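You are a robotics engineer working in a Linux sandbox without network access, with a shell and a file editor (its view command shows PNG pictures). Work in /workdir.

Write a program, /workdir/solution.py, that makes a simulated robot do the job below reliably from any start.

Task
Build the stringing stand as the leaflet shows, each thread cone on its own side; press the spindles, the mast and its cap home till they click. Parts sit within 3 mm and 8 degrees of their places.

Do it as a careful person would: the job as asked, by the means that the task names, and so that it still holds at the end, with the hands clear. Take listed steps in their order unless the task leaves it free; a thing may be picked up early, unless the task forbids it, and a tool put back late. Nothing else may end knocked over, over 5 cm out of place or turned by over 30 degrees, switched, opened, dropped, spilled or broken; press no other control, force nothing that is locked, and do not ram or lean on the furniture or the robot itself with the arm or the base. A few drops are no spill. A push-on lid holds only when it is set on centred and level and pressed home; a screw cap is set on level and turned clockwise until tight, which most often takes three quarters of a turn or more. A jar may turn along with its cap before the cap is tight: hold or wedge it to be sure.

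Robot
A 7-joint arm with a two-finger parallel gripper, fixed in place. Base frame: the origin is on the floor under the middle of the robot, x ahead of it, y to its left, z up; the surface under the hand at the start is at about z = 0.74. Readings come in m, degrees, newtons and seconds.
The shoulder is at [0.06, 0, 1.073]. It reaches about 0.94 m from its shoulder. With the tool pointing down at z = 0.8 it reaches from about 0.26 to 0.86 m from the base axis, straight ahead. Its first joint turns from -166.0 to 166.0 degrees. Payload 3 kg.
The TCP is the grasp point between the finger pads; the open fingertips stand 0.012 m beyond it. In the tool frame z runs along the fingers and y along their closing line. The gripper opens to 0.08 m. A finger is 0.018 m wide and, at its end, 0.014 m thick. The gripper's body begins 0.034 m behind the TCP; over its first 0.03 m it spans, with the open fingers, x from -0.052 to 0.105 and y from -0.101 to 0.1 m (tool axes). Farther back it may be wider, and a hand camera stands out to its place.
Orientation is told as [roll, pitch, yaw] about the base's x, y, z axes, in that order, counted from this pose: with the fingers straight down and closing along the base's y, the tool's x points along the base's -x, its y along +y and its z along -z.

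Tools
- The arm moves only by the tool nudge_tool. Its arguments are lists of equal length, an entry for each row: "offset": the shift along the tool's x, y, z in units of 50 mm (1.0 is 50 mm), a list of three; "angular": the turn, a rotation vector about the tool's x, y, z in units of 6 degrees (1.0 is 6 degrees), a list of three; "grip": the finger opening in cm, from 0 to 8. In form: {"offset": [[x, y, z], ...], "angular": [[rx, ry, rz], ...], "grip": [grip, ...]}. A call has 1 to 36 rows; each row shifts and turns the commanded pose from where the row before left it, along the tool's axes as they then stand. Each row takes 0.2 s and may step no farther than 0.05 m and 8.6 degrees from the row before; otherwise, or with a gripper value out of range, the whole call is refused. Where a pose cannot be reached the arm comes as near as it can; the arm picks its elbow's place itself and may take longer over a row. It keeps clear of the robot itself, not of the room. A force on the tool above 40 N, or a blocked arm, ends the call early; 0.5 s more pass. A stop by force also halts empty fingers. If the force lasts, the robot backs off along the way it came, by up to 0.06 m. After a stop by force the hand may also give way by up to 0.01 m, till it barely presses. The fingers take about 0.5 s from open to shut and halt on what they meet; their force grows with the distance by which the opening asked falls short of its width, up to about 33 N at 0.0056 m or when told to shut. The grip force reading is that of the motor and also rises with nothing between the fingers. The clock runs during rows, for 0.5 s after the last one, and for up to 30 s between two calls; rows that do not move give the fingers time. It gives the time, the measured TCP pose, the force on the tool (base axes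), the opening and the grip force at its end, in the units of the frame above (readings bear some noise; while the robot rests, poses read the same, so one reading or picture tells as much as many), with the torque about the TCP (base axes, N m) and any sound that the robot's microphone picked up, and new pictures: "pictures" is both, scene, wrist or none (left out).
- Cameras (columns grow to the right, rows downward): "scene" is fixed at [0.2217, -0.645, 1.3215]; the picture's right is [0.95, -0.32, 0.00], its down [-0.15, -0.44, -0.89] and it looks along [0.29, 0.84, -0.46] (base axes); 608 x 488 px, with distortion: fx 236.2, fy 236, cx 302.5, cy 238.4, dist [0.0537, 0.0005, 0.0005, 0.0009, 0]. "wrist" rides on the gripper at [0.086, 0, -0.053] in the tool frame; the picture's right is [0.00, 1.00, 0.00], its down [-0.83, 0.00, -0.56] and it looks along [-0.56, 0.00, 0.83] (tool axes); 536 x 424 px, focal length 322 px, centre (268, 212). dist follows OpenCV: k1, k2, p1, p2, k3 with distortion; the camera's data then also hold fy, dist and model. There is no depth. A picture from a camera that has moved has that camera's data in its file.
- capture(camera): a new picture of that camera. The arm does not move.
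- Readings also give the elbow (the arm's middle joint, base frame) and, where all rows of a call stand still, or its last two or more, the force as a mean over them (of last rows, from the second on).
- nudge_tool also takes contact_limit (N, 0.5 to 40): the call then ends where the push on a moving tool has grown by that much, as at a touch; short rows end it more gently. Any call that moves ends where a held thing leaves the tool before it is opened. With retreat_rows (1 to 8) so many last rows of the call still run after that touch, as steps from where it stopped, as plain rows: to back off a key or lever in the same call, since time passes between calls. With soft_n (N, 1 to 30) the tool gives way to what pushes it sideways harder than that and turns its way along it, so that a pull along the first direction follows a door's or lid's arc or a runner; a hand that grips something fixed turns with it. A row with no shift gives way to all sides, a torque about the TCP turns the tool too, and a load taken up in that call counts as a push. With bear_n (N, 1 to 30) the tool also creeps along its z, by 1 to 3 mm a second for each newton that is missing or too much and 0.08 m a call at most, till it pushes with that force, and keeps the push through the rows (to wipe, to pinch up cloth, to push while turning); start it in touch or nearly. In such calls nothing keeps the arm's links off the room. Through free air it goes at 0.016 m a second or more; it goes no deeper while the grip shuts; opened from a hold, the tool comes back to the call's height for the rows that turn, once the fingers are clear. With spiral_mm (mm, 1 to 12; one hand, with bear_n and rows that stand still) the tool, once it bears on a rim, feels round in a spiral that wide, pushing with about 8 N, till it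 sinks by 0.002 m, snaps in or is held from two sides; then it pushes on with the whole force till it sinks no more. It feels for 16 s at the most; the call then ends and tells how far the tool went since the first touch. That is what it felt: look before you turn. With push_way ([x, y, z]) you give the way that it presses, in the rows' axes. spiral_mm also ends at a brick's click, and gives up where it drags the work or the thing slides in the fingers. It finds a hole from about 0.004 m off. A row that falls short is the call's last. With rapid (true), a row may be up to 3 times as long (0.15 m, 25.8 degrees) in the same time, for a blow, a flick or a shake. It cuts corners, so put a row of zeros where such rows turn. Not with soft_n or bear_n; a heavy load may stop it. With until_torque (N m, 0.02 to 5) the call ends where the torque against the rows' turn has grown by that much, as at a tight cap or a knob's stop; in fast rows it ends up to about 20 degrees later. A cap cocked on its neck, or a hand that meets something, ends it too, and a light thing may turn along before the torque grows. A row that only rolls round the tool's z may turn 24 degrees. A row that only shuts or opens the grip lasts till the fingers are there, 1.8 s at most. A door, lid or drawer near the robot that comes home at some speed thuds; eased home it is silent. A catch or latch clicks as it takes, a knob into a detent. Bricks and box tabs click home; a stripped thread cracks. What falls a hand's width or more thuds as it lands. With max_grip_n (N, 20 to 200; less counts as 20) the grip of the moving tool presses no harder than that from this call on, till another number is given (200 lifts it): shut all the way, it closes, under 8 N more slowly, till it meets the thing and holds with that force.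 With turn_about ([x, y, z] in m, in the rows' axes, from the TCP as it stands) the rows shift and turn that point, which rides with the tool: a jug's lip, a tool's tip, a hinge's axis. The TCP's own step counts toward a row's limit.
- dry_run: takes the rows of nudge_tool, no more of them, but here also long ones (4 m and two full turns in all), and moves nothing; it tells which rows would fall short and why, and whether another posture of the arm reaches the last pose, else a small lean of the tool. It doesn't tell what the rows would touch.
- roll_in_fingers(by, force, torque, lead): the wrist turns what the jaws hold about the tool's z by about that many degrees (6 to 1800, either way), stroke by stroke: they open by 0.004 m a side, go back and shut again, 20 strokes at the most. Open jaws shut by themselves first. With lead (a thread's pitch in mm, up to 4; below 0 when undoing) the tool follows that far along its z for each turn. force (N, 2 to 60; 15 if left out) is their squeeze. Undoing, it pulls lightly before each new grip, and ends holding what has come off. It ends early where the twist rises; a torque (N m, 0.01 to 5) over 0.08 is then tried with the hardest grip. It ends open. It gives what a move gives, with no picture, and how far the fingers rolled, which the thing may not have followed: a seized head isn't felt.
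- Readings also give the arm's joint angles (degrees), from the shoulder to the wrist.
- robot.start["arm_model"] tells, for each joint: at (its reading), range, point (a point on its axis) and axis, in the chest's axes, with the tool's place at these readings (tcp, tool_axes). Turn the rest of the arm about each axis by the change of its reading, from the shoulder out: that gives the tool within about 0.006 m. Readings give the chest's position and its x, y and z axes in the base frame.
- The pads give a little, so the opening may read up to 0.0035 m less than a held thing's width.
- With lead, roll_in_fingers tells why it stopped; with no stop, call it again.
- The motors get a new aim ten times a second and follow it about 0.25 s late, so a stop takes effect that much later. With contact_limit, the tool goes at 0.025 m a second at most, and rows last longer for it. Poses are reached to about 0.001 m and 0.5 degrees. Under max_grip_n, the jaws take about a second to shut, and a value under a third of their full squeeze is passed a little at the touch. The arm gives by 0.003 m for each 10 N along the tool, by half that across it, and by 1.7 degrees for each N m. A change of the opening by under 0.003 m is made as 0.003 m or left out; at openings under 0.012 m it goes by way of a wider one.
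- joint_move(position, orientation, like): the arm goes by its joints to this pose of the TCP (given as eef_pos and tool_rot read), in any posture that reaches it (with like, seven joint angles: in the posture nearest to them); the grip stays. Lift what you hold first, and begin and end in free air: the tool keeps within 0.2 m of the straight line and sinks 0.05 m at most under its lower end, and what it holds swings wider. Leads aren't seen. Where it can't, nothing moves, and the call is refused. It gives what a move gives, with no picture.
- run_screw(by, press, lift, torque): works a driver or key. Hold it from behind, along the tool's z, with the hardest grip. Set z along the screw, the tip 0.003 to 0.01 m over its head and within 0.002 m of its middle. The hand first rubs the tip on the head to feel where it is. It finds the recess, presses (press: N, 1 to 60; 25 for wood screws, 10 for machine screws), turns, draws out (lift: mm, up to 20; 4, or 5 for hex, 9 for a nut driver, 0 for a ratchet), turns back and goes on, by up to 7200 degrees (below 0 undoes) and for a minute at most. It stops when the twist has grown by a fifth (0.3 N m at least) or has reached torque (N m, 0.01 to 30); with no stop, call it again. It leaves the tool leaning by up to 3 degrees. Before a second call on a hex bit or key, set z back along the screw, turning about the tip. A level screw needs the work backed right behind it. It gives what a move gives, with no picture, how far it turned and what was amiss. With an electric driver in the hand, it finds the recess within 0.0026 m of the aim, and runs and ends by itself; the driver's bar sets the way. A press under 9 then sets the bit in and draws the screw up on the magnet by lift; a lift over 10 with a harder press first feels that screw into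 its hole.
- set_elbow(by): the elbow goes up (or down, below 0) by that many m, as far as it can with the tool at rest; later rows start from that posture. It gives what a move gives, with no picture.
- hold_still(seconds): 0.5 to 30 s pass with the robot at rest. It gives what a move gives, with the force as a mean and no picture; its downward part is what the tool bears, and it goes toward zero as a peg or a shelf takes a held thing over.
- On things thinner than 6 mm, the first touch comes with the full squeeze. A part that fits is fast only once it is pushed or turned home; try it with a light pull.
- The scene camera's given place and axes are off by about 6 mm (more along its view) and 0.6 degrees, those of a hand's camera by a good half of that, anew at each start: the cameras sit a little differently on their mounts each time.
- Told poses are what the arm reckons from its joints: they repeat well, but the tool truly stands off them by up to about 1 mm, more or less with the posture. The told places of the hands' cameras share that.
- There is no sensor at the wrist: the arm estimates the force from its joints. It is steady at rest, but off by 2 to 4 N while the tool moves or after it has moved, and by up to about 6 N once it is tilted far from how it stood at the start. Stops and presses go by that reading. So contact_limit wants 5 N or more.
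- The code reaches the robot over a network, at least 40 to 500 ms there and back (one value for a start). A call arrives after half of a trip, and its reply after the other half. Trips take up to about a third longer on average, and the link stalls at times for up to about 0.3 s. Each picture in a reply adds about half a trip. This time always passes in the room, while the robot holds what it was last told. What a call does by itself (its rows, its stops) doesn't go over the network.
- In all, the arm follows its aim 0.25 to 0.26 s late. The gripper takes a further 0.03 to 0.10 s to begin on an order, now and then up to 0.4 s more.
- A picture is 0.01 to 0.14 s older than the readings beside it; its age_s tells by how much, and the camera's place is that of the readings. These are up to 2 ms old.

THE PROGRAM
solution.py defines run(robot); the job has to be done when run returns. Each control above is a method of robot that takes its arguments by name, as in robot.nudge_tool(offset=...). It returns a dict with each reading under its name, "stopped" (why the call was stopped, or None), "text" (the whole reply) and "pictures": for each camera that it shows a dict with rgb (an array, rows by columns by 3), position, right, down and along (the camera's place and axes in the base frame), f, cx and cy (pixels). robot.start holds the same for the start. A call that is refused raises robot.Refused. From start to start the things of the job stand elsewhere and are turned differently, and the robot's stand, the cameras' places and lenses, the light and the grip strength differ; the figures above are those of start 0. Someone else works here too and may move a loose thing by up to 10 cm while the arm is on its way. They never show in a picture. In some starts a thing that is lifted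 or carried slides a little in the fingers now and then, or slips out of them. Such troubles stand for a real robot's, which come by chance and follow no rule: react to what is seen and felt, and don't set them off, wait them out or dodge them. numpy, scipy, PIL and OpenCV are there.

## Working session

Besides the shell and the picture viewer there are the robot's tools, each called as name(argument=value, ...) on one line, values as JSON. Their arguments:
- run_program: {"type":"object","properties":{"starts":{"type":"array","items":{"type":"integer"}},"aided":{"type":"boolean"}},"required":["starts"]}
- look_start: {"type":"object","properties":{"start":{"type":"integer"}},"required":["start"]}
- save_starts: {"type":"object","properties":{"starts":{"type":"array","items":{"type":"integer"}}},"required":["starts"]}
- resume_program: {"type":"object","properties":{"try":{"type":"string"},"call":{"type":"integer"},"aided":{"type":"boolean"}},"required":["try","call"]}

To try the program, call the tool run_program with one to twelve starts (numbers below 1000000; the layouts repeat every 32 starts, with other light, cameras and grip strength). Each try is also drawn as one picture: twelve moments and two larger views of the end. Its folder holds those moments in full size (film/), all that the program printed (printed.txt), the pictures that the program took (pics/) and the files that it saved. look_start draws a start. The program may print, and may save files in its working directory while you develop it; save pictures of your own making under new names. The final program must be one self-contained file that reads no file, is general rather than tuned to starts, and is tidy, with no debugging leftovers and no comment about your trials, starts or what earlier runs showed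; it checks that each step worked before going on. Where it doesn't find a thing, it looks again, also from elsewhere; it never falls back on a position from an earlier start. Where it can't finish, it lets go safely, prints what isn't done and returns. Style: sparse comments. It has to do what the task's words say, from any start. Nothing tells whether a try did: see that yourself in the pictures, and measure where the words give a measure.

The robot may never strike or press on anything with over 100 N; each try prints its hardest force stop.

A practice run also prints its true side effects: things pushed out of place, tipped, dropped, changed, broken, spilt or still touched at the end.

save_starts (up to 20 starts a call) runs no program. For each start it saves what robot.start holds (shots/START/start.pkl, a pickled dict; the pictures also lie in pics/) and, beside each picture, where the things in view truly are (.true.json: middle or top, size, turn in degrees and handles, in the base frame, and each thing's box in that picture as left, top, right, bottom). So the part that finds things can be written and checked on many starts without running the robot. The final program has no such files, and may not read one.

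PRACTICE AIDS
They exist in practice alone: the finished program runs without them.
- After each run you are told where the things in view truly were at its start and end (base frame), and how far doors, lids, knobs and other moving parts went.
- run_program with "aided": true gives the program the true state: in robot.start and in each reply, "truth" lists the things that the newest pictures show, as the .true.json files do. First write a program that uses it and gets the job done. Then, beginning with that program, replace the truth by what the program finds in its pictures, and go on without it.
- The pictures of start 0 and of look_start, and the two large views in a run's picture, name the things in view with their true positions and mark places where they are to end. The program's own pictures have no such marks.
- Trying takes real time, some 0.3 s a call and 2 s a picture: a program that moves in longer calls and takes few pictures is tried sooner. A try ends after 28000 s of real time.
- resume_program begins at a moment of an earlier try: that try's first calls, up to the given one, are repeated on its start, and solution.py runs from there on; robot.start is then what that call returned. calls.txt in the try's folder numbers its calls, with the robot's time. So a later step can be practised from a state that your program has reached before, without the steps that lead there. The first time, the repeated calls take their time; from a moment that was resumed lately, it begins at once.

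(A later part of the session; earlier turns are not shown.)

```bash
cd /workdir && cat src/30_find*
```

```text
# ---------------------------------------------------------------- finding things

def table_colour(views):
    pixels = lattice(np.arange(10, 530, 8), np.arange(10, 310, 8), 0)[:, :2]
    levels = [sample(view.level, pixels)[np.abs(radius(view.on_plane(pixels, TABLE)) - 0.55) < 0.2] for view in views]
    return np.median(np.vstack(levels), 0)


def likeness(level, kind):
    """How well log colours, told against the table's, match this kind of thing, from 0 to 1."""
    mean, width = np.array(PAINT[kind], np.float32)
    colour = np.stack([level[..., 0] - level[..., 1], level[..., 2] - level[..., 1], level.mean(-1)], -1)
    return np.exp(-0.5 * (((colour - mean) / width) ** 2).sum(-1)).astype(np.float32)


def surround(view, shape, T):
    """Points on the table that show just outside a thing's silhouette."""
    pixels = np.clip(view.project(apply(T, shape.points)), -600, 1100)
    grown = (pixels[:, None] + circle(7, 0, n=8)[:, :2]).reshape(-1, 2)
    hull = cv2.convexHull(grown.astype(np.float32))[:, 0]
    return view.on_plane(spaced(hull, hull, 10)[0], TABLE)


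def look_up(view, images, points, shifts, layer=0):
    """The images' mean over the points that are in sight, for each shift of them, and their share."""
    pixels = view.project(points + shifts[:, None]).round().astype(int)
    columns, rows = np.clip(pixels[..., 0], 0, view.width - 1), np.clip(pixels[..., 1], 0, view.height - 1)
    seen = view.free[rows, columns]
    return (images[layer, rows, columns] * seen).sum(1) / np.maximum(seen.sum(1), 1), seen.mean(1)


def edge_match(view, shape, T, shifts, step, blockers=()):
    """How well a thing's outline meets the edges in the picture, for each shift, and the share in sight."""
    points, normals = outline(view, shape, T, blockers, step)
    if len(points) < 10:
        return np.zeros(len(shifts)), 0
    layers = np.round(np.arctan2(normals[:, 1], normals[:, 0]) * 8 / np.pi).astype(int) % 8
    return look_up(view, view.edges, apply(T, points), shifts, layers)


def best_shift(view, shape, T, blockers):
    """The shift of up to a centimetre at which a thing's outline meets the edges best."""
    ticks = np.linspace(-0.01, 0.01, 21)
    shifts = lattice(ticks, ticks, 0)
    return shifts[edge_match(view, shape, T, shifts, 4, blockers)[0].argmax()]


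def colour_match(view, paint, shape, T, shifts):
    inner, share = look_up(view, paint[None], apply(T, shape.core), shifts)
    match = inner * (share > 0.45)
    likely = match > 0.35
    if likely.any():
        match[likely] *= 1 - 0.7 * look_up(view, paint[None], surround(view, shape, T), shifts[likely])[0]
    return match * likely


def refine(view, kind, T, blockers, riders=(), slack=0.004):
    """Shifts and turns a thing on the table till it meets the edges. Gives the support and the pose."""
    shape = SHAPES[kind]
    middle = apply(T, shape.middle)
    members = [(shape, T), *riders]

    def change(v):
        return frame(middle) @ standing(*v, 0) @ frame(-middle)

    def scene(v):
        moved = [(s, change(v) @ U) for s, U in members]
        return [(view, s, U, [*blockers, *moved]) for s, U in moved]

    width = np.clip(slack * view.f / np.linalg.norm(middle - view.eye), 3, 10)
    turning = 4 if kind in PERIOD or abs(T[2, 2]) < 0.95 else 0.01
    v, support = fit_edges(scene, [1.5 * slack, 1.5 * slack, turning], np.geomspace(width, 1.5, 4))
    return support, change(v) @ T


def search(view, kind, table, blockers, rest, centre=None, reach=0.15, least=0.25, keep=4):
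    """Where the picture shows this kind of thing resting on the table: (merit, pose), the best first."""
    shape, paint = SHAPES[kind], likeness(view.level - table, kind)
    pixel = (view.eye[2] - TABLE) / view.f
    step = (5 if shape.size > 0.1 else 3.5) * pixel
    centre, reach = (view.on_plane(view.centre, TABLE), 0.5) if centre is None else (centre, reach)
    ticks = np.arange(-reach, reach, step)
    spots = lattice(centre[0] + ticks, centre[1] + ticks, 0)
    core = apply(rest, shape.core)
    height = TABLE + core[:, 2].mean()
    blur = max(np.ptp(core[:, :2], axis=0).min() / 2, 0.004) / pixel
    near = cv2.GaussianBlur(cv2.dilate(paint, np.ones((5, 5), np.uint8)), (0, 0), 0.7 * blur)
    spots = spots[(np.abs(radius(spots) - 0.6) < 0.38) & (look_up(view, near[None], UP[None] * height, spots)[0] > 0.3)]
    spots = spots[view.sees(spots + UP * height, blockers)]
    period = 360 if abs(rest[2, 2]) < 0.95 else PERIOD.get(kind, 1)
    yaws = np.arange(0, period, min(np.degrees(1.3 * step / shape.size), 20))
    cells = np.floor(spots[:, :2] / (0.2 if shape.size > 0.08 else 0.1)) @ [1, 100]
    found = []
    for cell in np.unique(cells):
        here = spots[cells == cell]
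        middle = here.mean(0)
        for yaw in yaws:
            if kind == "leaflet" and abs(wrap(yaw + 90 - bearing(middle))) > 45:
                continue
            T = standing(*middle[:2], yaw) @ rest
            colour = colour_match(view, paint, shape, T, here - middle)
            shifts, colour = (here - middle)[colour > least], colour[colour > least]
            if len(shifts) == 0:
                continue
            edges, share = edge_match(view, shape, T, shifts, max(3, 0.15 * shape.size / step))
            merit = edges ** 2 * colour * share
            found += [(merit[i], frame(shifts[i]) @ T) for i in np.argsort(-merit)[:6]]
    found.sort(key=lambda f: -f[0])
    tried, results = [], []
    for _, T in found:
        if len(tried) == keep:
            break
        if all(apart(T[:3, 3], U[:3, 3]) > 3 * step or np.abs(T[:3, :3] - U[:3, :3]).max() > 0.3 for U in tried):
            tried.append(T)
            support, T = refine(view, kind, T, blockers, slack=step)
            results.append((support * colour_match(view, paint, shape, T, np.zeros((1, 3)))[0], T))
    return sorted(results, key=lambda f: -f[0])


def raise_along_sight(view, views, shape, T):
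    """Of the poses that look like T in one picture, but lie higher or lean, the one that the others bear out."""
    middle, length = apply(T, shape.middle), T[:3, np.argmax(shape.high - shape.low)]
    ray = unit(view.eye - middle)
    found = []
    for lean in (0, -7, 7, -14, 14, -22, 22) if shape.size > 0.045 and abs(length[2]) < 0.5 else (0,):
        U = about(middle, lean * unit(np.cross(ray, length))) @ T
        rises = TABLE + np.arange(0, 0.033, 0.002) - apply(U, shape.points)[:, 2].min()
        shifts = rises[:, None] * ray / ray[2]
        match = sum(np.multiply(*edge_match(other, shape, U, shifts, 4)) for other in views)
        found.append((match.max(), frame(shifts[match.argmax()]) @ U))
    return max(found, key=lambda f: f[0])


def fit_freely(views, shape, T, blockers):
    """Shifts and turns a thing in all ways till it meets the edges in these pictures."""
    middle = apply(T, shape.middle)

    def changed(v):
        return frame(v[:3]) @ about(middle, v[3:]) @ T

    v, _ = fit_edges(lambda v: [(view, shape, changed(v), blockers) for view in views], [0.005] * 3 + [8] * 3, (5, 4, 3, 2, 1.5))
    return changed(v)


def fit_in_hand(view, shape, place, slack):
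    """Fits a part between the pads, starting from this place in the tool's frame."""
    def changed(v):
        return frame(v[:3], Rotation.from_rotvec(v[3:], degrees=True).as_matrix()) @ place

    v, support = fit_edges(lambda v: [(view, shape, view.tool @ changed(v), [])],
                           [0.0008 * slack, 0.0004, 0.0005 * slack, 0.8, 1.5 * slack, 0.8], (5, 3, 2, 1.5, 1.5))
    return support, changed(v)


def slid_places(view, shape, place, keep=4):
    """Places to which a part may have slid or swung between the pads, the likeliest first."""
    offsets = lattice(np.arange(-0.012, 0.0121, 0.0012), 0, np.arange(-0.004, 0.0041, 0.001))
    found = []
    for swing in np.arange(-24, 25, 3):
        for slide in (0, 0.009, 0.018, 0.027):
            moved = frame((0, 0, slide)) @ frame(R=turn("y", swing)) @ place
            match = edge_match(view, shape, view.tool @ moved, offsets @ view.tool[:3, :3].T, 4)[0]
            found.append((match.max(), frame(offsets[match.argmax()]) @ moved))
    return [moved for _, moved in sorted(found, key=lambda f: -f[0])[:keep]]
```

```bash
cd /workdir && cat src/40_arm* src/50_bench*
```

```text
# ---------------------------------------------------------------- reach and clearance

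HAND_DOWN = np.diag([-1.0, 1.0, -1.0])
CAMERA = np.array([0.086, 0.0, -0.053])
CAMERA_ALONG = np.array([-0.562, 0.0, 0.827])


def orientation(yaw, pitch, roll=0.0):
    """The tool's axes. With pitch above zero the hand leans away from its camera."""
    angles = np.stack(np.broadcast_arrays(roll, pitch, yaw), -1)
    matrices = Rotation.from_euler("xyz", angles.reshape(-1, 3), degrees=True).as_matrix()
    return matrices.reshape(angles.shape[:-1] + (3, 3)) @ HAND_DOWN


def posture(poses):
    """For poses (x, y, z, yaw, pitch): how easily the arm reaches them (out of reach below 0, at ease
    from 1), and balls (x, y, z, radius) that cover its wrist and forearm."""
    upper, fore = 0.3266, 0.3928
    p, R = poses[:, :3], orientation(poses[:, 3], poses[:, 4])
    z = R[:, :, 2]
    corner = p - 0.207 * z
    left = heading(bearing(p) + 90)
    ahead = np.cross(z, left)
    in_plane = np.abs((z * left).sum(1)) < 0.02
    out = unit(ahead)
    for _ in range(8):
        wrist = corner - 0.088 * out
        span = np.linalg.norm(wrist - SHOULDER, axis=1)
        bend = np.arccos(np.clip((span ** 2 + fore ** 2 - upper ** 2) / (2 * span * fore), -1, 1))
        slope = np.arctan2(wrist[:, 2] - SHOULDER[2], radius(wrist)) - bend - np.radians(12.1)
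        # The elbow yields a little, so the wrist swings as if the forearm were flatter.
        flatter = heading(bearing(wrist), slope + np.radians(8))
        out = unit(np.where(in_plane[:, None], ahead, flatter - (flatter * z).sum(1, keepdims=True) * z))
    forearm, side = heading(bearing(wrist), slope), np.cross(out, z)
    flex = np.degrees(np.arctan2((flatter * out).sum(1), (flatter * z).sum(1)))
    swing = np.degrees(np.arccos(np.clip((out * unit(ahead)).sum(1), -1, 1)))
    nominal = poses[:, 3] - bearing(p)
    twist = nominal + wrap(np.degrees(np.arctan2(-(R[:, :, 0] * side).sum(1), -(R[:, :, 0] * out).sum(1))) - nominal)
    ease = np.min([(0.7165 - span) / 0.03, (span - 0.21) / 0.07, (flex + 16) / 50, (90 - swing) / 40,
                   (twist + 110) / 25, (202 - twist) / 20], 0)
    centres = np.stack([corner, wrist, wrist + 0.06 * side, wrist - 0.06 * side, wrist - 0.1 * forearm, wrist - 0.2 * forearm], 1)
    radii = np.broadcast_to([0.052, 0.055, 0.055, 0.055, 0.06, 0.06], centres.shape[:2])
    return ease, np.concatenate([centres, radii[..., None]], 2)


def hand_balls(opening):
    balls = [(x, y, -0.044, 0.010) for x in (-0.011, 0.011) for y in np.linspace(-0.093, 0.093, 15)]
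    balls += [(0, y, -0.066, 0.027) for y in np.linspace(-0.077, 0.077, 9)]
    balls += [(0, y, -0.096, 0.032) for y in np.linspace(-0.072, 0.072, 7)]
    balls += [(0, 0, z, 0.046) for z in (-0.115, -0.14, -0.17)] + [(0, -0.06, -0.13, 0.032)]
    balls += [(-0.042, y, z, 0.012) for y in (-0.014, 0, 0.014) for z in (-0.052, -0.068, -0.084)]
    balls += [(0.089, y, -0.06, 0.02) for y in (-0.008, 0.008)] + [(0.04, 0, -0.09, 0.013), (0.06, 0, -0.078, 0.013)]
    for side in (-1, 1):
        y = opening / 2
        balls += [(x, side * (y + 0.0075), z, 0.0065) for x in (-0.003, 0.003) for z in (0.0055, -0.004)]
        balls += [(0, side * (y + 0.014), z, 0.012) for z in (-0.015, -0.028)]
    return np.array(balls, float)


def thing_balls(shape, T):
    """Balls that cover a thing at pose T."""
    balls = []
    for solid in shape.solids:
        size = max(solid.half.min(), min(np.median(solid.half), 0.012))
        spans = np.maximum(solid.half - size, 0)
        centres = solid.middle + lattice(*[np.linspace(-span, span, int(np.ceil(1.5 * span / size - 0.2)) + 1) for span in spans])
        balls += [[*centre, 1.15 * size] for centre in apply(T, centres)]
    return np.array(balls)


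def room_around(shape, T, obstacles):
    """The least distance from a thing at pose T to the obstacles."""
    def one_way(a, A, b, B):
        points = apply(inverse(B) @ A, np.vstack([a.points, a.core]))
        return min(solid.distance(points).min() for solid in b.solids)

    return min(min(one_way(shape, T, *other), one_way(*other, shape, T)) for other in obstacles)


def clearance(poses, balls, obstacles, links=None):
    """For each pose, the gap from the balls (tool frame) to each obstacle, and each ball's height."""
    centres = np.einsum("nij,bj->nbi", orientation(poses[:, 3], poses[:, 4]), balls[:, :3]) + poses[:, None, :3]
    radii = np.broadcast_to(balls[:, 3], centres.shape[:2])
    heights = centres[..., 2] - radii - TABLE
    if links is not None:
        centres, radii = np.concatenate([centres, links[..., :3]], 1), np.concatenate([radii, links[..., 3]], 1)
    gaps = np.full((len(poses), len(obstacles) + 1), 0.06)
    for i, (shape, T) in enumerate(obstacles):
        near = ((centres - apply(T, shape.middle)) ** 2).sum(-1) < (radii + shape.size + 0.06) ** 2
        if near.any():
            local = apply(inverse(T), centres[near])
            gap = np.full(radii.shape, 0.06)
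            gap[near] = np.min([s.distance(local) for s in shape.solids], 0) - radii[near]
            gaps[:, i] = gap.min(1)
    return gaps, heights


def between(a, b, step):
    """Poses from a (left out) to b, on an arc round the robot."""
    turn_step = min(350 * step, 7)
    count = int(np.ceil(max(np.linalg.norm(b[:3] - a[:3]) / step * 1.1, np.abs(b[3:] - a[3:]).sum() / turn_step, 1)))
    s = np.arange(1, count + 1)[:, None] / count
    poses = a + s * (b - a)
    s = s[:, 0]
    poses[:, :3] = polar(radius(a) + s * (radius(b) - radius(a)), bearing(a) + s * (bearing(b) - bearing(a)), poses[:, 2])
    return poses


def raised(pose, by):
    return pose + np.array([0, 0, by, 0, 0])


def carried(pose, change):
    """A pose after a shift and a turn about the vertical."""
    return np.array([*apply(change, pose[:3]), pose[3] + yaw_of(change), pose[4]])


def strain(poses, rise, opening, obstacles):
    """What it costs to come straight down to each pose from that far above it; inf where it can't be done."""
    balls = hand_balls(opening)
    levels = np.linspace(0, rise, int(rise / 0.02) + 2)
    stack = np.vstack([raised(poses, level) for level in levels])
    ease, links = posture(stack)
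    gaps, heights = clearance(stack, balls, obstacles, links)
    gaps[:, -1] = heights[:, balls[:, 2] < -0.03].min(1)
    ease, gaps = ease.reshape(len(levels), -1).min(0), gaps.reshape(len(levels), len(poses), -1).min(0)
    cost = 6 * np.exp(-ease.clip(0) / 0.3) + 12 * np.exp(-gaps.clip(0) / 0.006).sum(1)
    return np.where((ease > 0) & (gaps.min(1) > 0.0015), cost, np.inf)


def margins(points, balls, obstacles):
    """The least ease and the least gap on the way through these poses."""
    poses = np.vstack([between(a, b, 0.015) for a, b in zip(points, points[1:])])
    ease, links = posture(poses)
    return ease.min(), clearance(poses, balls, obstacles, links)[0].min()


def plan_route(start, goal, balls, obstacles, least_height):
    """Waypoints up, across and down; the way across is drawn in or out where the reach asks for it."""
    def at(pose, r, z):
        return np.array([*polar(r, bearing(pose), z), *pose[3:]])

    def wanted(*poses):
        ease, gap = np.min([margins([pose, pose], balls, obstacles) for pose in poses], 0)
        return min(ease - 0.05, 0.5), min(gap - 0.001, 0.025)

    def fault(points, ease_wanted, gap_wanted):
        ease, gap = margins(points, balls, obstacles)
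        return 2 * max(ease_wanted - ease, 0) + max(gap_wanted - gap, 0) / max(gap_wanted, 0.003)

    def exits(pose, z):
        """Ways from a pose to that height, with their faults: straight up, aslant, or first the way the hand leans."""
        own, z, aims = radius(pose), max(z, pose[2]), wanted(pose)
        aside = pose + np.array([*unit(-orientation(*pose[3:])[:2, 2]) * 0.03, 0.02, 0, 0])
        ways = []
        for r in [own] + [r for r in (0.8, 0.72, 0.64, 0.56, 0.48) if abs(r - own) > 0.03]:
            tries = [[at(pose, own, level), at(pose, r, z)] for level in (z, (z + pose[2]) / 2, pose[2])]
            tries.append([aside, at(aside, r + radius(aside) - own, z)])
            ways.append(min(((fault([pose, *way], *aims) + 0.015 * i, abs(r - own), way) for i, way in enumerate(tries)),
                            key=lambda way: way[0]))
        return ways

    ends = np.array([start, goal])
    lowest = max(ends[:, 2].min(), (ends[:, 2] + least_height - clearance(ends, balls, [])[1].min(1)).max())
    ease, gap = wanted(start, goal)
    best = (0.8, None)
    for z in lowest + np.arange(0, 0.3, 0.04):
        downs = exits(goal, z)
        pairs = [(up[0] + down[0], up[1] + down[1], up[2], down[2]) for up in exits(start, z) for down in downs]
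        for wrong, _, up, down in sorted(pairs, key=lambda pair: 2.5 * pair[0] + pair[1]):
            if wrong < best[0]:
                wrong += fault([up[1], down[1]], ease, min(gap + 0.01, 0.025))
            if wrong < best[0]:
                best = (wrong, [*up, *down[::-1], goal])
            if wrong < 0.1:
                return best[1]
    if best[1] is None:
        raise Trouble("no clear way for the arm")
    return best[1]


# ---------------------------------------------------------------- the arm

class Arm:
    def __init__(self, robot):
        self.robot = robot
        self.state = robot.start
        self.grip = 0.08
        self.least_opening = 0.0
        self.sounds = ""

    @property
    def position(self):
        return np.array(self.state["eef_pos"], float)

    @property
    def tool(self):
        roll, pitch, yaw = self.state["tool_rot"]
        return frame(self.position, orientation(yaw, pitch, roll))

    frame = tool

    @property
    def pose(self):
        _, pitch, yaw = self.state["tool_rot"]
        joints = self.state["joint angles"]
        rough = bearing(self.position) - joints[6] - joints[4] * np.cos(np.radians(joints[5]))
        return np.array([*self.position, rough + wrap(yaw - rough), pitch])

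    @property
    def opening(self):
        return self.state["gripper_width"]

    @property
    def force(self):
        return np.array(self.state["ft_force"], float)

    def take(self, reply):
        self.state = reply
        self.sounds += " ".join(line for line in reply["text"].splitlines() if line.startswith("heard"))
        if self.opening < self.least_opening:
            self.least_opening = 0.0
            raise Slipped("it slipped in the fingers")
        return reply["stopped"] is None and "out of reach" not in reply["text"]

    def follow(self, poses, **options):
        """Runs through the poses, from where the tool is measured to be. False if it stopped early."""
        for first in range(0, len(poses), 36):
            chunk = poses[first:first + 36]
            places = np.vstack([self.position, chunk[:, :3]])
            axes = np.concatenate([self.tool[None, :3, :3], orientation(chunk[:, 3], chunk[:, 4])])
            shifts = np.einsum("nji,nj->ni", axes[:-1], np.diff(places, axis=0))
            turns = Rotation.from_matrix(axes[:-1].transpose(0, 2, 1) @ axes[1:]).as_rotvec(degrees=True)
            shifts *= np.minimum(1, 0.0495 / (np.linalg.norm(shifts, axis=1, keepdims=True) + 1e-12))
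            turns *= np.minimum(1, 8.5 / (np.linalg.norm(turns, axis=1, keepdims=True) + 1e-12))
            if not self.take(self.robot.nudge_tool(offset=(shifts / 0.05).tolist(), angular=(turns / 6).tolist(),
                                                   grip=[self.grip * 100] * len(chunk), **options)):
                return False
        return True

    def move(self, *waypoints, step=0.04, **options):
        points = [self.pose, *waypoints]
        legs = [between(a, b, step) for a, b in zip(points, points[1:]) if np.abs(a - b).max() > 1e-6]
        return self.follow(np.vstack(legs), **options) if legs else True

    def shift(self, by, rows=1, **options):
        """Shifts the commanded pose, whatever load the tool is under."""
        rows = max(rows, int(np.linalg.norm(by) / 0.04) + 1)
        row = (self.tool[:3, :3].T @ by / rows / 0.05).tolist()
        return self.take(self.robot.nudge_tool(offset=[row] * rows, angular=[[0.0] * 3] * rows,
                                               grip=[self.grip * 100] * rows, **options))

        self.grip = float(np.clip(opening, 0, 0.08))
        self.shift(np.zeros(3), rows=2)


# ---------------------------------------------------------------- what stands where

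WANTED = {"leaflet": 1, "base": 1, "lime": 1, "violet": 1, "arm": 1, "seat": 2, "block": 1, "cap": 1, "cup": 1}
LEAST_MERIT = 0.15
IN_BLOCK = [("spindle", frame((-0.055, 0, 0.013))), ("spindle", frame((0, 0, 0.013))), ("mast", frame((0.055, 0, 0.011)))]


class Thing:
    """Its place is told in its carrier's frame, or in the robot's if it lies loose."""

    def __init__(self, kind, place, carrier=None):
        self.kind, self.shape, self.place, self.carrier = kind, SHAPES[kind], place, carrier
        self.gripped = None
        self.fell = self.missed = False

    @property
    def pose(self):
        return self.place if self.carrier is None else self.carrier.frame @ self.place

    frame = pose

    @property
    def middle(self):
        return apply(self.pose, self.shape.middle)


def models(things):
    return [(thing.shape, thing.pose) for thing in things]


class Bench:
    def __init__(self, arm):
        self.arm = arm
        self.things = []
        self.mount = np.zeros(6)
        self.table = None
        self.ahead = 0.0
        self.walls = []

    def of(self, kind):
        return [thing for thing in self.things if thing.kind == kind]

    def on(self, carrier):
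        return [thing for thing in self.things if thing.carrier is carrier]

    def others(self, *but):
        return models(thing for thing in self.things if thing not in but) + self.walls

    def missing(self):
        return [kind for kind, count in WANTED.items() if len(self.of(kind)) < count]

    def look(self):
        picture = self.arm.robot.capture(camera="wrist")["pictures"]["wrist"]
        return View(picture, self.arm.tool, self.arm.opening, self.mount)

    def colour(self, view, kind, T, seen):
        """How well these points of a thing's core match its paint."""
        shape = SHAPES[kind]
        inner = sample(view.level, view.project(apply(T, shape.core[seen])))
        around = np.median(sample(view.level, view.project(surround(view, shape, T))), 0)
        return max(likeness(inner - table, kind).mean() for table in (self.table, around))

    def judge(self, view, kind, T, blockers, riders=()):
        """The share of a thing that this picture should show, its merit there, and its pose."""
        shape = SHAPES[kind]
        seen = view.sees(apply(T, shape.core), [*blockers, *riders])
        if seen.mean() < 0.3:
            return 0.0, 0.0, T
        support, T = refine(view, kind, T, blockers, riders)
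        return seen.mean(), support * self.colour(view, kind, T, seen), T

    def locate(self, views, kind, blockers, centre=None, riders=()):
        """The pose on the table that these pictures agree on best, or None. Riders are told in the thing's frame."""
        found = [f for view in views for f in search(view, kind, self.table, blockers, np.eye(4), centre)]
        found = [(merit, T) for merit, T in sorted(found, key=lambda f: -f[0]) if merit > 0.08 and not any(
            min(s.distance(apply(inverse(U) @ T, SHAPES[kind].core)).min() for s in shape.solids) < 0.003
            for shape, U in blockers)]
        best = (LEAST_MERIT, None)
        for merit, T in found[:6]:
            for T in [T, T @ frame(R=turn("z", 180))] if riders else [T]:
                carried = [(shape, T @ place) for shape, place in riders]
                shares, merits, poses = zip(*[self.judge(view, kind, T, blockers, carried) for view in views])
                weights = np.square(shares)
                agreed = np.sqrt(merit * np.dot(weights, merits) / (weights.sum() + 0.2))
                if agreed > best[0]:
                    best = (agreed, poses[np.argmax(weights * merits)])
        return best[1]

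    def take_stock(self, views):
        for kind in self.missing():
            riders = [(SHAPES[rider], place) for rider, place in IN_BLOCK] if kind == "block" else ()
            while kind in self.missing() and (T := self.locate(views, kind, self.others(), riders=riders)) is not None:
                thing = Thing(kind, T)
                self.things += [thing] + [Thing(rider, place, thing) for rider, place in IN_BLOCK if riders]

    def fence(self):
        """Takes the table's middle from where the things stand, and the room to end a little beyond them."""
        places = np.array([thing.middle for thing in self.things])
        self.ahead = (bearing(places).min() + bearing(places).max()) / 2
        half = np.abs((places - SHOULDER) @ heading(self.ahead + 90)).max() + 0.25
        self.walls = [(WALL, standing(*SHOULDER[:2], self.ahead) @ frame((0, side * half, 0))) for side in (-1, 1)]

    def check(self, view, thing):
        """Brings a loose thing's place up to date. False if it isn't there, None if this picture can't tell."""
        riders = self.on(thing)
        share, merit, T = self.judge(view, thing.kind, thing.pose, self.others(thing, *riders), models(riders))
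        if share < 0.5:
            return None
        if merit > LEAST_MERIT:
            thing.place = T
        return bool(merit > LEAST_MERIT)

    def find_again(self, view, thing, nearby):
        riders = self.on(thing)
        T = self.locate([view], thing.kind, self.others(thing, *riders), thing.middle if nearby else None,
                        [(rider.shape, rider.place) for rider in riders])
        if T is not None:
            thing.place = T
        return T is not None

    def agreement(self, views, part, T):
        """How well these pictures together bear out a part's outline at this pose, and its merit against other poses."""
        others, found = self.others(part), [(0.55, 0, 0, 0)]
        for view in views:
            core = apply(T, part.shape.core)
            seen = view.sees(core, others) & view.is_free(core)
            points, normals = outline(view, part.shape, T, others)
            free = view.is_free(apply(T, points))
            points, normals = points[free], normals[free]
            if seen.mean() > 0.3 and len(points) > 10:
                offsets, weights = find_edges(view, view.project(apply(T, points)), normals, 1.5)
                met = weights * np.exp(-offsets ** 2)
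                found.append((seen.mean(), met.mean(), self.colour(view, part.kind, T, seen), (met - 0.2).sum()))
        shares, supports, colours, explained = np.transpose(found)
        support, colour = np.average([supports, colours], 1, shares ** 2)
        return support, support * np.sqrt(colour) * explained.sum()

    def sightings(self, views, part, centre, reach, height=0.012):
        """Poses round a spot, of any height and tilt, at which the pictures may show a fallen part."""
        leaflet = self.of("leaflet")[0]
        blockers = self.others(part, *self.of("base"), *self.of("block"))
        # The leaflet's white margin looks like a rod that lies in front of it.
        for view in views:
            view.free &= ~view.covered([(leaflet.shape, leaflet.pose @ frame((0, -0.006, 0)))])
        found = []
        for view, rest in product(views, RESTS[part.kind]):
            for merit, T in search(view, part.kind, self.table, blockers, frame(UP * height) @ rest, centre, reach, 0.12):
                match, T = raise_along_sight(view, views, part.shape, T)
                found.append((match ** 3 * merit, T))
        distinct = []
        for _, T in sorted(found, key=lambda f: -f[0]):
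            if all(np.linalg.norm(T[:3, 2:] - U[:3, 2:], axis=0) @ [0.02, 1] > 0.005 for U in distinct):
                distinct.append(T)
        return distinct[:8]

    def find_fallen(self, views, part, starts):
        """Fits a part from each of these poses and keeps the best. False if none is borne out."""
        fits = [fit_freely(views, part.shape, T, self.others(part)) for T in starts]
        rated = [(*self.agreement(views, part, T), T) for T in fits]
        rated = [(merit, T) for support, merit, T in rated if support > 0.26]
        if rated:
            part.place = max(rated, key=lambda fit: fit[0])[1]
        return bool(rated)

    def tell_ends(self, near, far, part):
        """Settles by near pictures just how a fallen part lies, and which end is which."""
        T, views = part.pose, near + far
        turned = about(part.middle, 180 * heading(azimuth(T[:3, 2]) + 90)) @ T
        height = apply(T, part.shape.points)[:, 2].min() - TABLE
        starts = [T, raise_along_sight(views[0], views, part.shape, turned)[1]]
        return self.find_fallen(views, part, starts + self.sightings(near, part, part.middle, 0.03, height))

    def calibrate(self, views, base):
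        """Finds how the camera truly sits on the hand, from the base seen from several sides and then the fingers too."""
        def scene(v, with_pads=False):
            for view in views:
                view.remount(v[3:])
            pads = [pad for view in views for pad in view.pads()] if with_pads else []
            return [(view, SHAPES["base"], base @ standing(*v[:3], 0), []) for view in views] + pads

        spread = [0.01, 0.01, 2] + [0.004] * 6
        v = fit_edges(scene, spread, (12, 9, 6, 4, 2.5, 1.5))[0]
        v, support = fit_edges(lambda v: scene(v, True), spread, (7, 5, 3, 2, 1.5, 1.5), start=v)
        if support > 0.45:
            self.mount = v[3:]
        return support > 0.45

    def fit_base(self, view):
        """The base's pose in a near picture, with its height left a little free, or None if it isn't there."""
        base = self.of("base")[0]
        riders = self.on(base)
        rest = self.others(base, *riders)

        def scene(v):
            T = base.place @ standing(*v)
            members = [(base.shape, T)] + [(rider.shape, T @ rider.place) for rider in riders]
            return [(view, shape, U, members + rest) for shape, U in members]

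        near = [*best_shift(view, base.shape, base.place, models(riders) + rest)[:2] @ base.place[:2, :2], 0, 0]
        fits = [fit_edges(scene, [0.003, 0.003, 1, 0.001], (8, 5, 3, 2, 1.5)),
                fit_edges(scene, [0.006, 0.006, 1, 0.001], (5, 3, 2, 1.5), near)]
        v, support = fits[fits[1][1] > fits[0][1] + 0.03]
        return base.place @ standing(*v) if support > 0.3 else None

    def fit_near(self, view, thing):
        """Where a near picture shows a thing, within some millimetres of its known place."""
        others = self.others(thing)
        starts = [thing.pose, frame(best_shift(view, thing.shape, thing.pose, others)) @ thing.pose]
        return max((refine(view, thing.kind, T, others, slack=0.002) for T in starts), key=lambda fit: fit[0])

    def fit_held(self, view, part):
        """Brings the place of a part in the fingers up to date; it may have slid or swung."""
        support, part.place = fit_in_hand(view, part.shape, part.gripped, 1)
        better, place = max((fit_in_hand(view, part.shape, start, 3) for start in slid_places(view, part.shape, part.place)),
                            key=lambda fit: fit[0])
        if better > support + 0.07:
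            support, part.place, part.gripped = better, place, place
        return support
```

```bash
cd /workdir && cat src/60_plan*
```

```text
# ---------------------------------------------------------------- choosing grips

# The width between the pads, the height of the grip, and how far the fingertips keep above the foot.
Grip = namedtuple("Grip", "width height toe")
GRIPS = {"spindle": Grip(0.013, 0.079, 0), "mast": Grip(0.0148, 0.17, 0), "seat": Grip(0.056, 0.005, 0.002),
         "lime": Grip(0.046, 0.091, 0), "violet": Grip(0.046, 0.091, 0), "arm": Grip(0.022, 0.006, 0.002),
         "cap": Grip(0.024, 0.009, 0.004), "cup": Grip(0.051, 0.02, 0.0115), "base": Grip(0.065, 0.02, 0.017)}
PITCHES = np.arange(-35, 56, 5.0)
HOVER = 0.03
SPARE = 0.012
# The tilts at which a part may be let go: it settles upright, or on its side.
LAYINGS = {"spindle": (0, 90), "mast": (0, 90), "lime": (0, 10, 95), "violet": (0, 10, 95), "seat": (0, 20, 90, 95),
           "arm": (0,), "cap": (0, 20, 90, 110), "cup": (0, 20, 76, 100)}

# A part's place on the base, how far above it the part enters, where it is let go, and whether it clicks.
Step = namedtuple("Step", "name kind place entry drop clicks")


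def on_deck(side, z):
    return frame((side * SOCKET_X, SOCKET_Y, z))


# The leaflet's steps. Seen from the cup's side, the lime cone stands on the left.
SIDES = (("lime", -1), ("violet", 1))
STEPS = ([Step(f"spindle for the {cone} cone", "spindle", on_deck(side, 0.011), 0.015, 0, True) for cone, side in SIDES]
         + [Step(f"seat for the {cone} cone", "seat", on_deck(side, DECK), 0.086, 0.043, False) for cone, side in SIDES]
         + [Step(f"{cone} cone", cone, on_deck(side, 0.037), 0.075, 0, False) for cone, side in SIDES]
         + [Step("mast", "mast", on_deck(0, 0.009), 0.017, 0, True),
            Step("guide arm", "arm", on_deck(0, 0.187), 0.021, 0, False),
            Step("mast cap", "cap", on_deck(0, 0.199), 0.009, 0, True),
            Step("bead cup", "cup", frame((0, RING_Y, 0.006)), 0.0093, 0, False)])


def stand_at(T, steps):
    return [(SHAPES["base"], T)] + [(SHAPES[step.kind], T @ step.place) for step in steps]


def tool_at(pose):
    return frame(pose[:3], orientation(pose[3], pose[4]))


def squared(kind, lines):
    """Directions in a thing's frame, turned to the nearest along which the pads can hold it."""
    angles = azimuth(lines)
    return heading(angles - wrap(angles - 90, min(PERIOD[kind], 180)) if kind in PERIOD else angles)


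def closings(kind, T, skew=4):
    """The yaws within the wrist's range at which the pads meet a thing less askew than that, and how askew."""
    ahead = bearing(T[:3, 3])
    square = azimuth(T[:3, 1]) - 90 if kind in PERIOD else azimuth(T[:3, 2]) if 3 < tilt_of(T) < 177 else ahead
    yaws = ahead + wrap(square - ahead, 6) + np.arange(-126, 217, 6)
    lines = heading(yaws + 90) @ T[:3, :3]
    askew = np.degrees(np.arccos((lines * squared(kind, lines)).sum(1).clip(-1, 1)))
    return yaws[askew < skew], askew[askew < skew]


def rise_over(shape, T, pose):
    """How far the hand rises from its grip till the fingertips are well over the thing."""
    return max(apply(T, shape.points)[:, 2].max() - pose[2], 0.008) + HOVER


def grip_point(kind):
    return np.array([0, 0.0325 * (kind == "base"), GRIPS[kind].height])


def held_by(tool, kind, T):
    """A thing's place in the tool's frame once the pads have squared and centred it, and the opening that passes it."""
    place = inverse(tool) @ T
    skew = np.cross(place[:3, :3] @ squared(kind, place[1, :3]), [0, 1, 0])
    place = about(np.zeros(3), np.degrees(skew)) @ place
    aside = apply(place, grip_point(kind))[1]
    return frame((0, -aside, 0)) @ place, min(GRIPS[kind].width + SPARE + 2 * abs(aside) + 0.02 * np.linalg.norm(skew), 0.08)


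def tip_reach(R, direction):
    """How far the fingertips stand beyond the TCP that way."""
    return np.maximum(0.012 * R[:, :, 2] @ direction, 0) + 0.0095 * np.abs(R[:, :, 0] @ direction)


def grasps(thing, yaws, pitch, offset=(0, 0, 0)):
    """The poses in which the hand closes on a thing, with the fingertips clear of its foot and of what it lies on."""
    grip, axis, R = GRIPS[thing.kind], thing.pose[:3, 2], orientation(yaws, pitch)
    point, height = apply(thing.pose, grip_point(thing.kind) + offset), grip.height + offset[2]
    end = height if axis[2] > 0 else thing.shape.high[2] - height
    underside = point[2] - 1 / max(abs(axis[2]) / end, 2 * np.hypot(*axis[:2]) / grip.width)
    points = point + np.maximum(grip.toe + tip_reach(R, -axis) - height, 0)[:, None] * axis
    points[:, 2] = np.maximum(points[:, 2], underside + 0.0015 + tip_reach(R, -UP))
    return np.column_stack([points, yaws, np.full(len(yaws), pitch)])


def placing(held, target, yaw):
    """The pose with this yaw that brings a part, held thus in the tool's frame, to the target."""
    lean = np.arctan2(heading(yaw) @ target[:3, 2], target[2, 2])
    pitch = wrap(np.degrees(np.arctan2(held[0, 2], -held[2, 2]) + lean))
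    return np.array([*(target[:3, 3] - orientation(yaw, pitch) @ held[:3, 3]), yaw, pitch])


def aligned_yaw(held, target):
    return yaw_of(target) - yaw_of(tool_at(placing(held, target, 0)) @ held)


def awkwardness(poses):
    return ((poses[:, 3] - bearing(poses) - 20) / 150) ** 2 + ((poses[:, 4] - 15) / 25) ** 2


def can_stand(held):
    """Whether a turn of the hand stands a part up that is held thus, with its foot in the camera's sight."""
    foot = held[:3, 3] - CAMERA
    return abs(placing(held, np.eye(4), 0)[4] - 3) < 61 and foot[0] < -0.05 * foot[2]


def best_placing(kind, held, target, rise, obstacles):
    """The cost and the pose in which a held part is best brought to the target."""
    if tilt_of(target) == 0 and not can_stand(held):
        return np.inf, None
    poses = np.array([placing(held, target, yaw) for yaw in closings(kind, target, 1)[0]]).reshape(-1, 5)
    poses = poses[np.abs(poses[:, 4] - 3) < 61]
    if len(poses) == 0:
        return np.inf, None
    costs = strain(poses, rise, min(GRIPS[kind].width + SPARE, 0.08), obstacles) + awkwardness(poses)
    return costs.min(), poses[costs.argmin()]


def grip_offsets(thing, anywhere):
    """Where along a thing, and how far aside and above, the hand may also close on it."""
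    offsets = [(0, 0, 0)]
    if thing.kind == "arm":
        # Next to an obstacle the hand stands aside, and one finger draws the bar in.
        offsets = lattice((0, -0.06, 0.06) if anywhere else 0, (0, -0.024, 0.024), 0)
    elif thing.kind in ("spindle", "mast") and anywhere:
        offsets = lattice(0, 0, np.linspace(0, 0.025 - GRIPS[thing.kind].height, 4))
    lifts = [0] + [0.0015] * thing.fell + [0.006, 0.01] * (thing.fell and anywhere and thing.kind in ("cap", "cup"))
    return product(offsets, lifts)


def grasp_options(thing, obstacles, anywhere=False):
    """Yields the cost and the pose of the best grasps for each pitch; anywhere, also those that only serve to move it."""
    body = hand_balls(0.08)
    body = np.vstack([body[body[:, 2] < -0.03], [*CAMERA, 0.035]])
    yaws, askew = closings(thing.kind, thing.pose, 20 if anywhere and thing.fell else 4)
    for pitch in sorted(PITCHES, key=lambda pitch: abs(pitch - 15)) if len(yaws) else ():
        for offset, lift in grip_offsets(thing, anywhere):
            poses = raised(grasps(thing, yaws, pitch, offset), lift)
            opening = held_by(tool_at(poses[askew.argmin()]), thing.kind, thing.pose)[1]
            costs = strain(poses, rise_over(thing.shape, thing.pose, poses[0]), opening, obstacles) + awkwardness(poses)
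            costs += askew + 2000 * lift + 200 * np.abs(offset[:2]).sum()
            costs[clearance(poses, body, models([thing]))[0].min(1) < 0.001] = np.inf
            towards = heading(yaws) @ thing.pose[:3, 2] > 0
            for side in [costs] if tilt_of(thing.pose) < 4 else [np.where(towards == way, costs, np.inf) for way in (True, False)]:
                if side.min() < np.inf:
                    yield side.min(), poses[side.argmin()]


def best_transfer(thing, options, target, rise, obstacles):
    """Of these grasps the one from which a thing is best brought to the target, after its cost."""
    best = (np.inf, None)
    for cost, grasp in sorted(options, key=lambda option: option[0]):
        if cost < best[0]:
            cost += best_placing(thing.kind, held_by(tool_at(grasp), thing.kind, thing.pose)[0], target, rise, obstacles)[0]
            if cost < best[0]:
                best = (cost, grasp)
    return best


def cup_reaches(base, obstacles, at_most=20):
    """Whether the hand gets at the cup's ring once the stand is built at this pose."""
    cup, step = Thing("cup", standing(0.5, 0)), STEPS[-1]
    obstacles = obstacles + stand_at(base, STEPS[:-1])
    holds = (held_by(tool_at(grasps(cup, [0], pitch)[0]), "cup", cup.pose)[0] for pitch in (-20, 55, -25, -15, -30, 50))
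    return any(best_placing("cup", held, base @ step.place, step.entry + HOVER, obstacles)[0] < at_most for held in holds)


def base_slide(base, others, lasting):
    """The grasp and the end pose of the shortest slide that brings the cup's ring within reach, or None."""
    options = sorted(grasp_options(base, others), key=lambda option: option[0])[:4]
    ticks = np.arange(-0.18, 0.181, 0.02)
    changes = sorted(lattice(ticks, ticks, (0, -10, 10, -20, 20, -35, 35)), key=lambda v: np.linalg.norm(v * [1, 1, 0.002]))
    for room, (x, y, yaw) in product((0.03, 0.015), changes):
        T = standing(base.pose[0, 3] + x, base.pose[1, 3] + y, yaw_of(base.pose) + yaw)
        # The grip holds against the twist only while the base also slides along.
        if abs(yaw) > 300 * np.hypot(x, y) or not 0.43 < radius(T[:3, 3]) < 0.66:
            continue
        if not (room_around(base.shape, T, others) > room and cup_reaches(T, lasting, 17)):
            continue
        for _, grasp in options:
            way = between(grasp, carried(grasp, T @ inverse(base.pose)), 0.01)
            held = inverse(tool_at(grasp)) @ base.pose
            if strain(way, 0.04, 0.08, others).max() < np.inf and all(
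                    room_around(base.shape, tool_at(pose) @ held, others) > 0.008 for pose in way):
                return grasp, way[-1]
    return None


def drag_plan(part, others):
    """The pose in which the shut fingertips rest on a low part, and the shift that draws it into the open, or None."""
    def merit(way):
        room = room_around(part.shape, frame(way + UP * 0.004) @ part.pose, others)
        return min(room, 0.02) + 0.2 * abs(way @ part.pose[:3, 2])

    top = np.array([*part.middle[:2], apply(part.pose, part.shape.points)[:, 2].max()])
    yaws, pitches, _ = lattice(bearing(top) + np.arange(-105, 200, 15), (0, 15, -15, 28, -28), 0).T
    R = orientation(yaws, pitches)
    lowest = 0.012 * R[:, :, 2] - 0.009 * R[:, :, 0] * np.sign(pitches)[:, None]
    ways = sorted(circle(0.03, 0, n=12), key=merit, reverse=True)[:4] if top[2] < TABLE + 0.07 else []
    for way, lead in product(ways, (0, 0.15, 0.25)):
        poses = np.column_stack([top + lead * way - lowest, yaws, pitches])
        costs = sum(strain(poses + [*way * share, 0, 0], HOVER, 0, others) for share in (0, 1)) + (pitches / 10) ** 2
        if costs.min() < np.inf:
            return poses[costs.argmin()], way
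    return None


def rightable(part, obstacles):
    """Whether a lying part can be gripped so that a turn of the hand stands it up."""
    return any(can_stand(held_by(tool_at(grasp), part.kind, part.pose)[0]) for _, grasp in grasp_options(part, obstacles, True))


def layings(part, others, base, ahead):
    """Yields poses in which to put a part down, clear and within easy reach: upright first, then leaning, then lying."""
    obstacles = others + stand_at(base.pose, STEPS)
    spots = lattice(np.arange(0.4, 0.67, 0.04), ahead + np.arange(-24, 25, 4), 0)
    for tilt in LAYINGS[part.kind]:
        for way in (180, 135, -135, 90, -90, 0) if tilt else (0,):
            poses = [standing(*polar(*spot)[:2], spot[1] + way) @ resting(part.kind, tilt) for spot in spots]
            rooms = [(room_around(part.shape, T, obstacles), T) for T in poses]
            rooms.sort(key=lambda spot: apart(spot[1][:3, 3], part.middle) - 10 * min(spot[0], 0.11))
            for room, T in rooms[:8 if tilt else None]:
                if room > 0.02 and (tilt < 45 or rightable(Thing(part.kind, T), others)):
                    yield T
```

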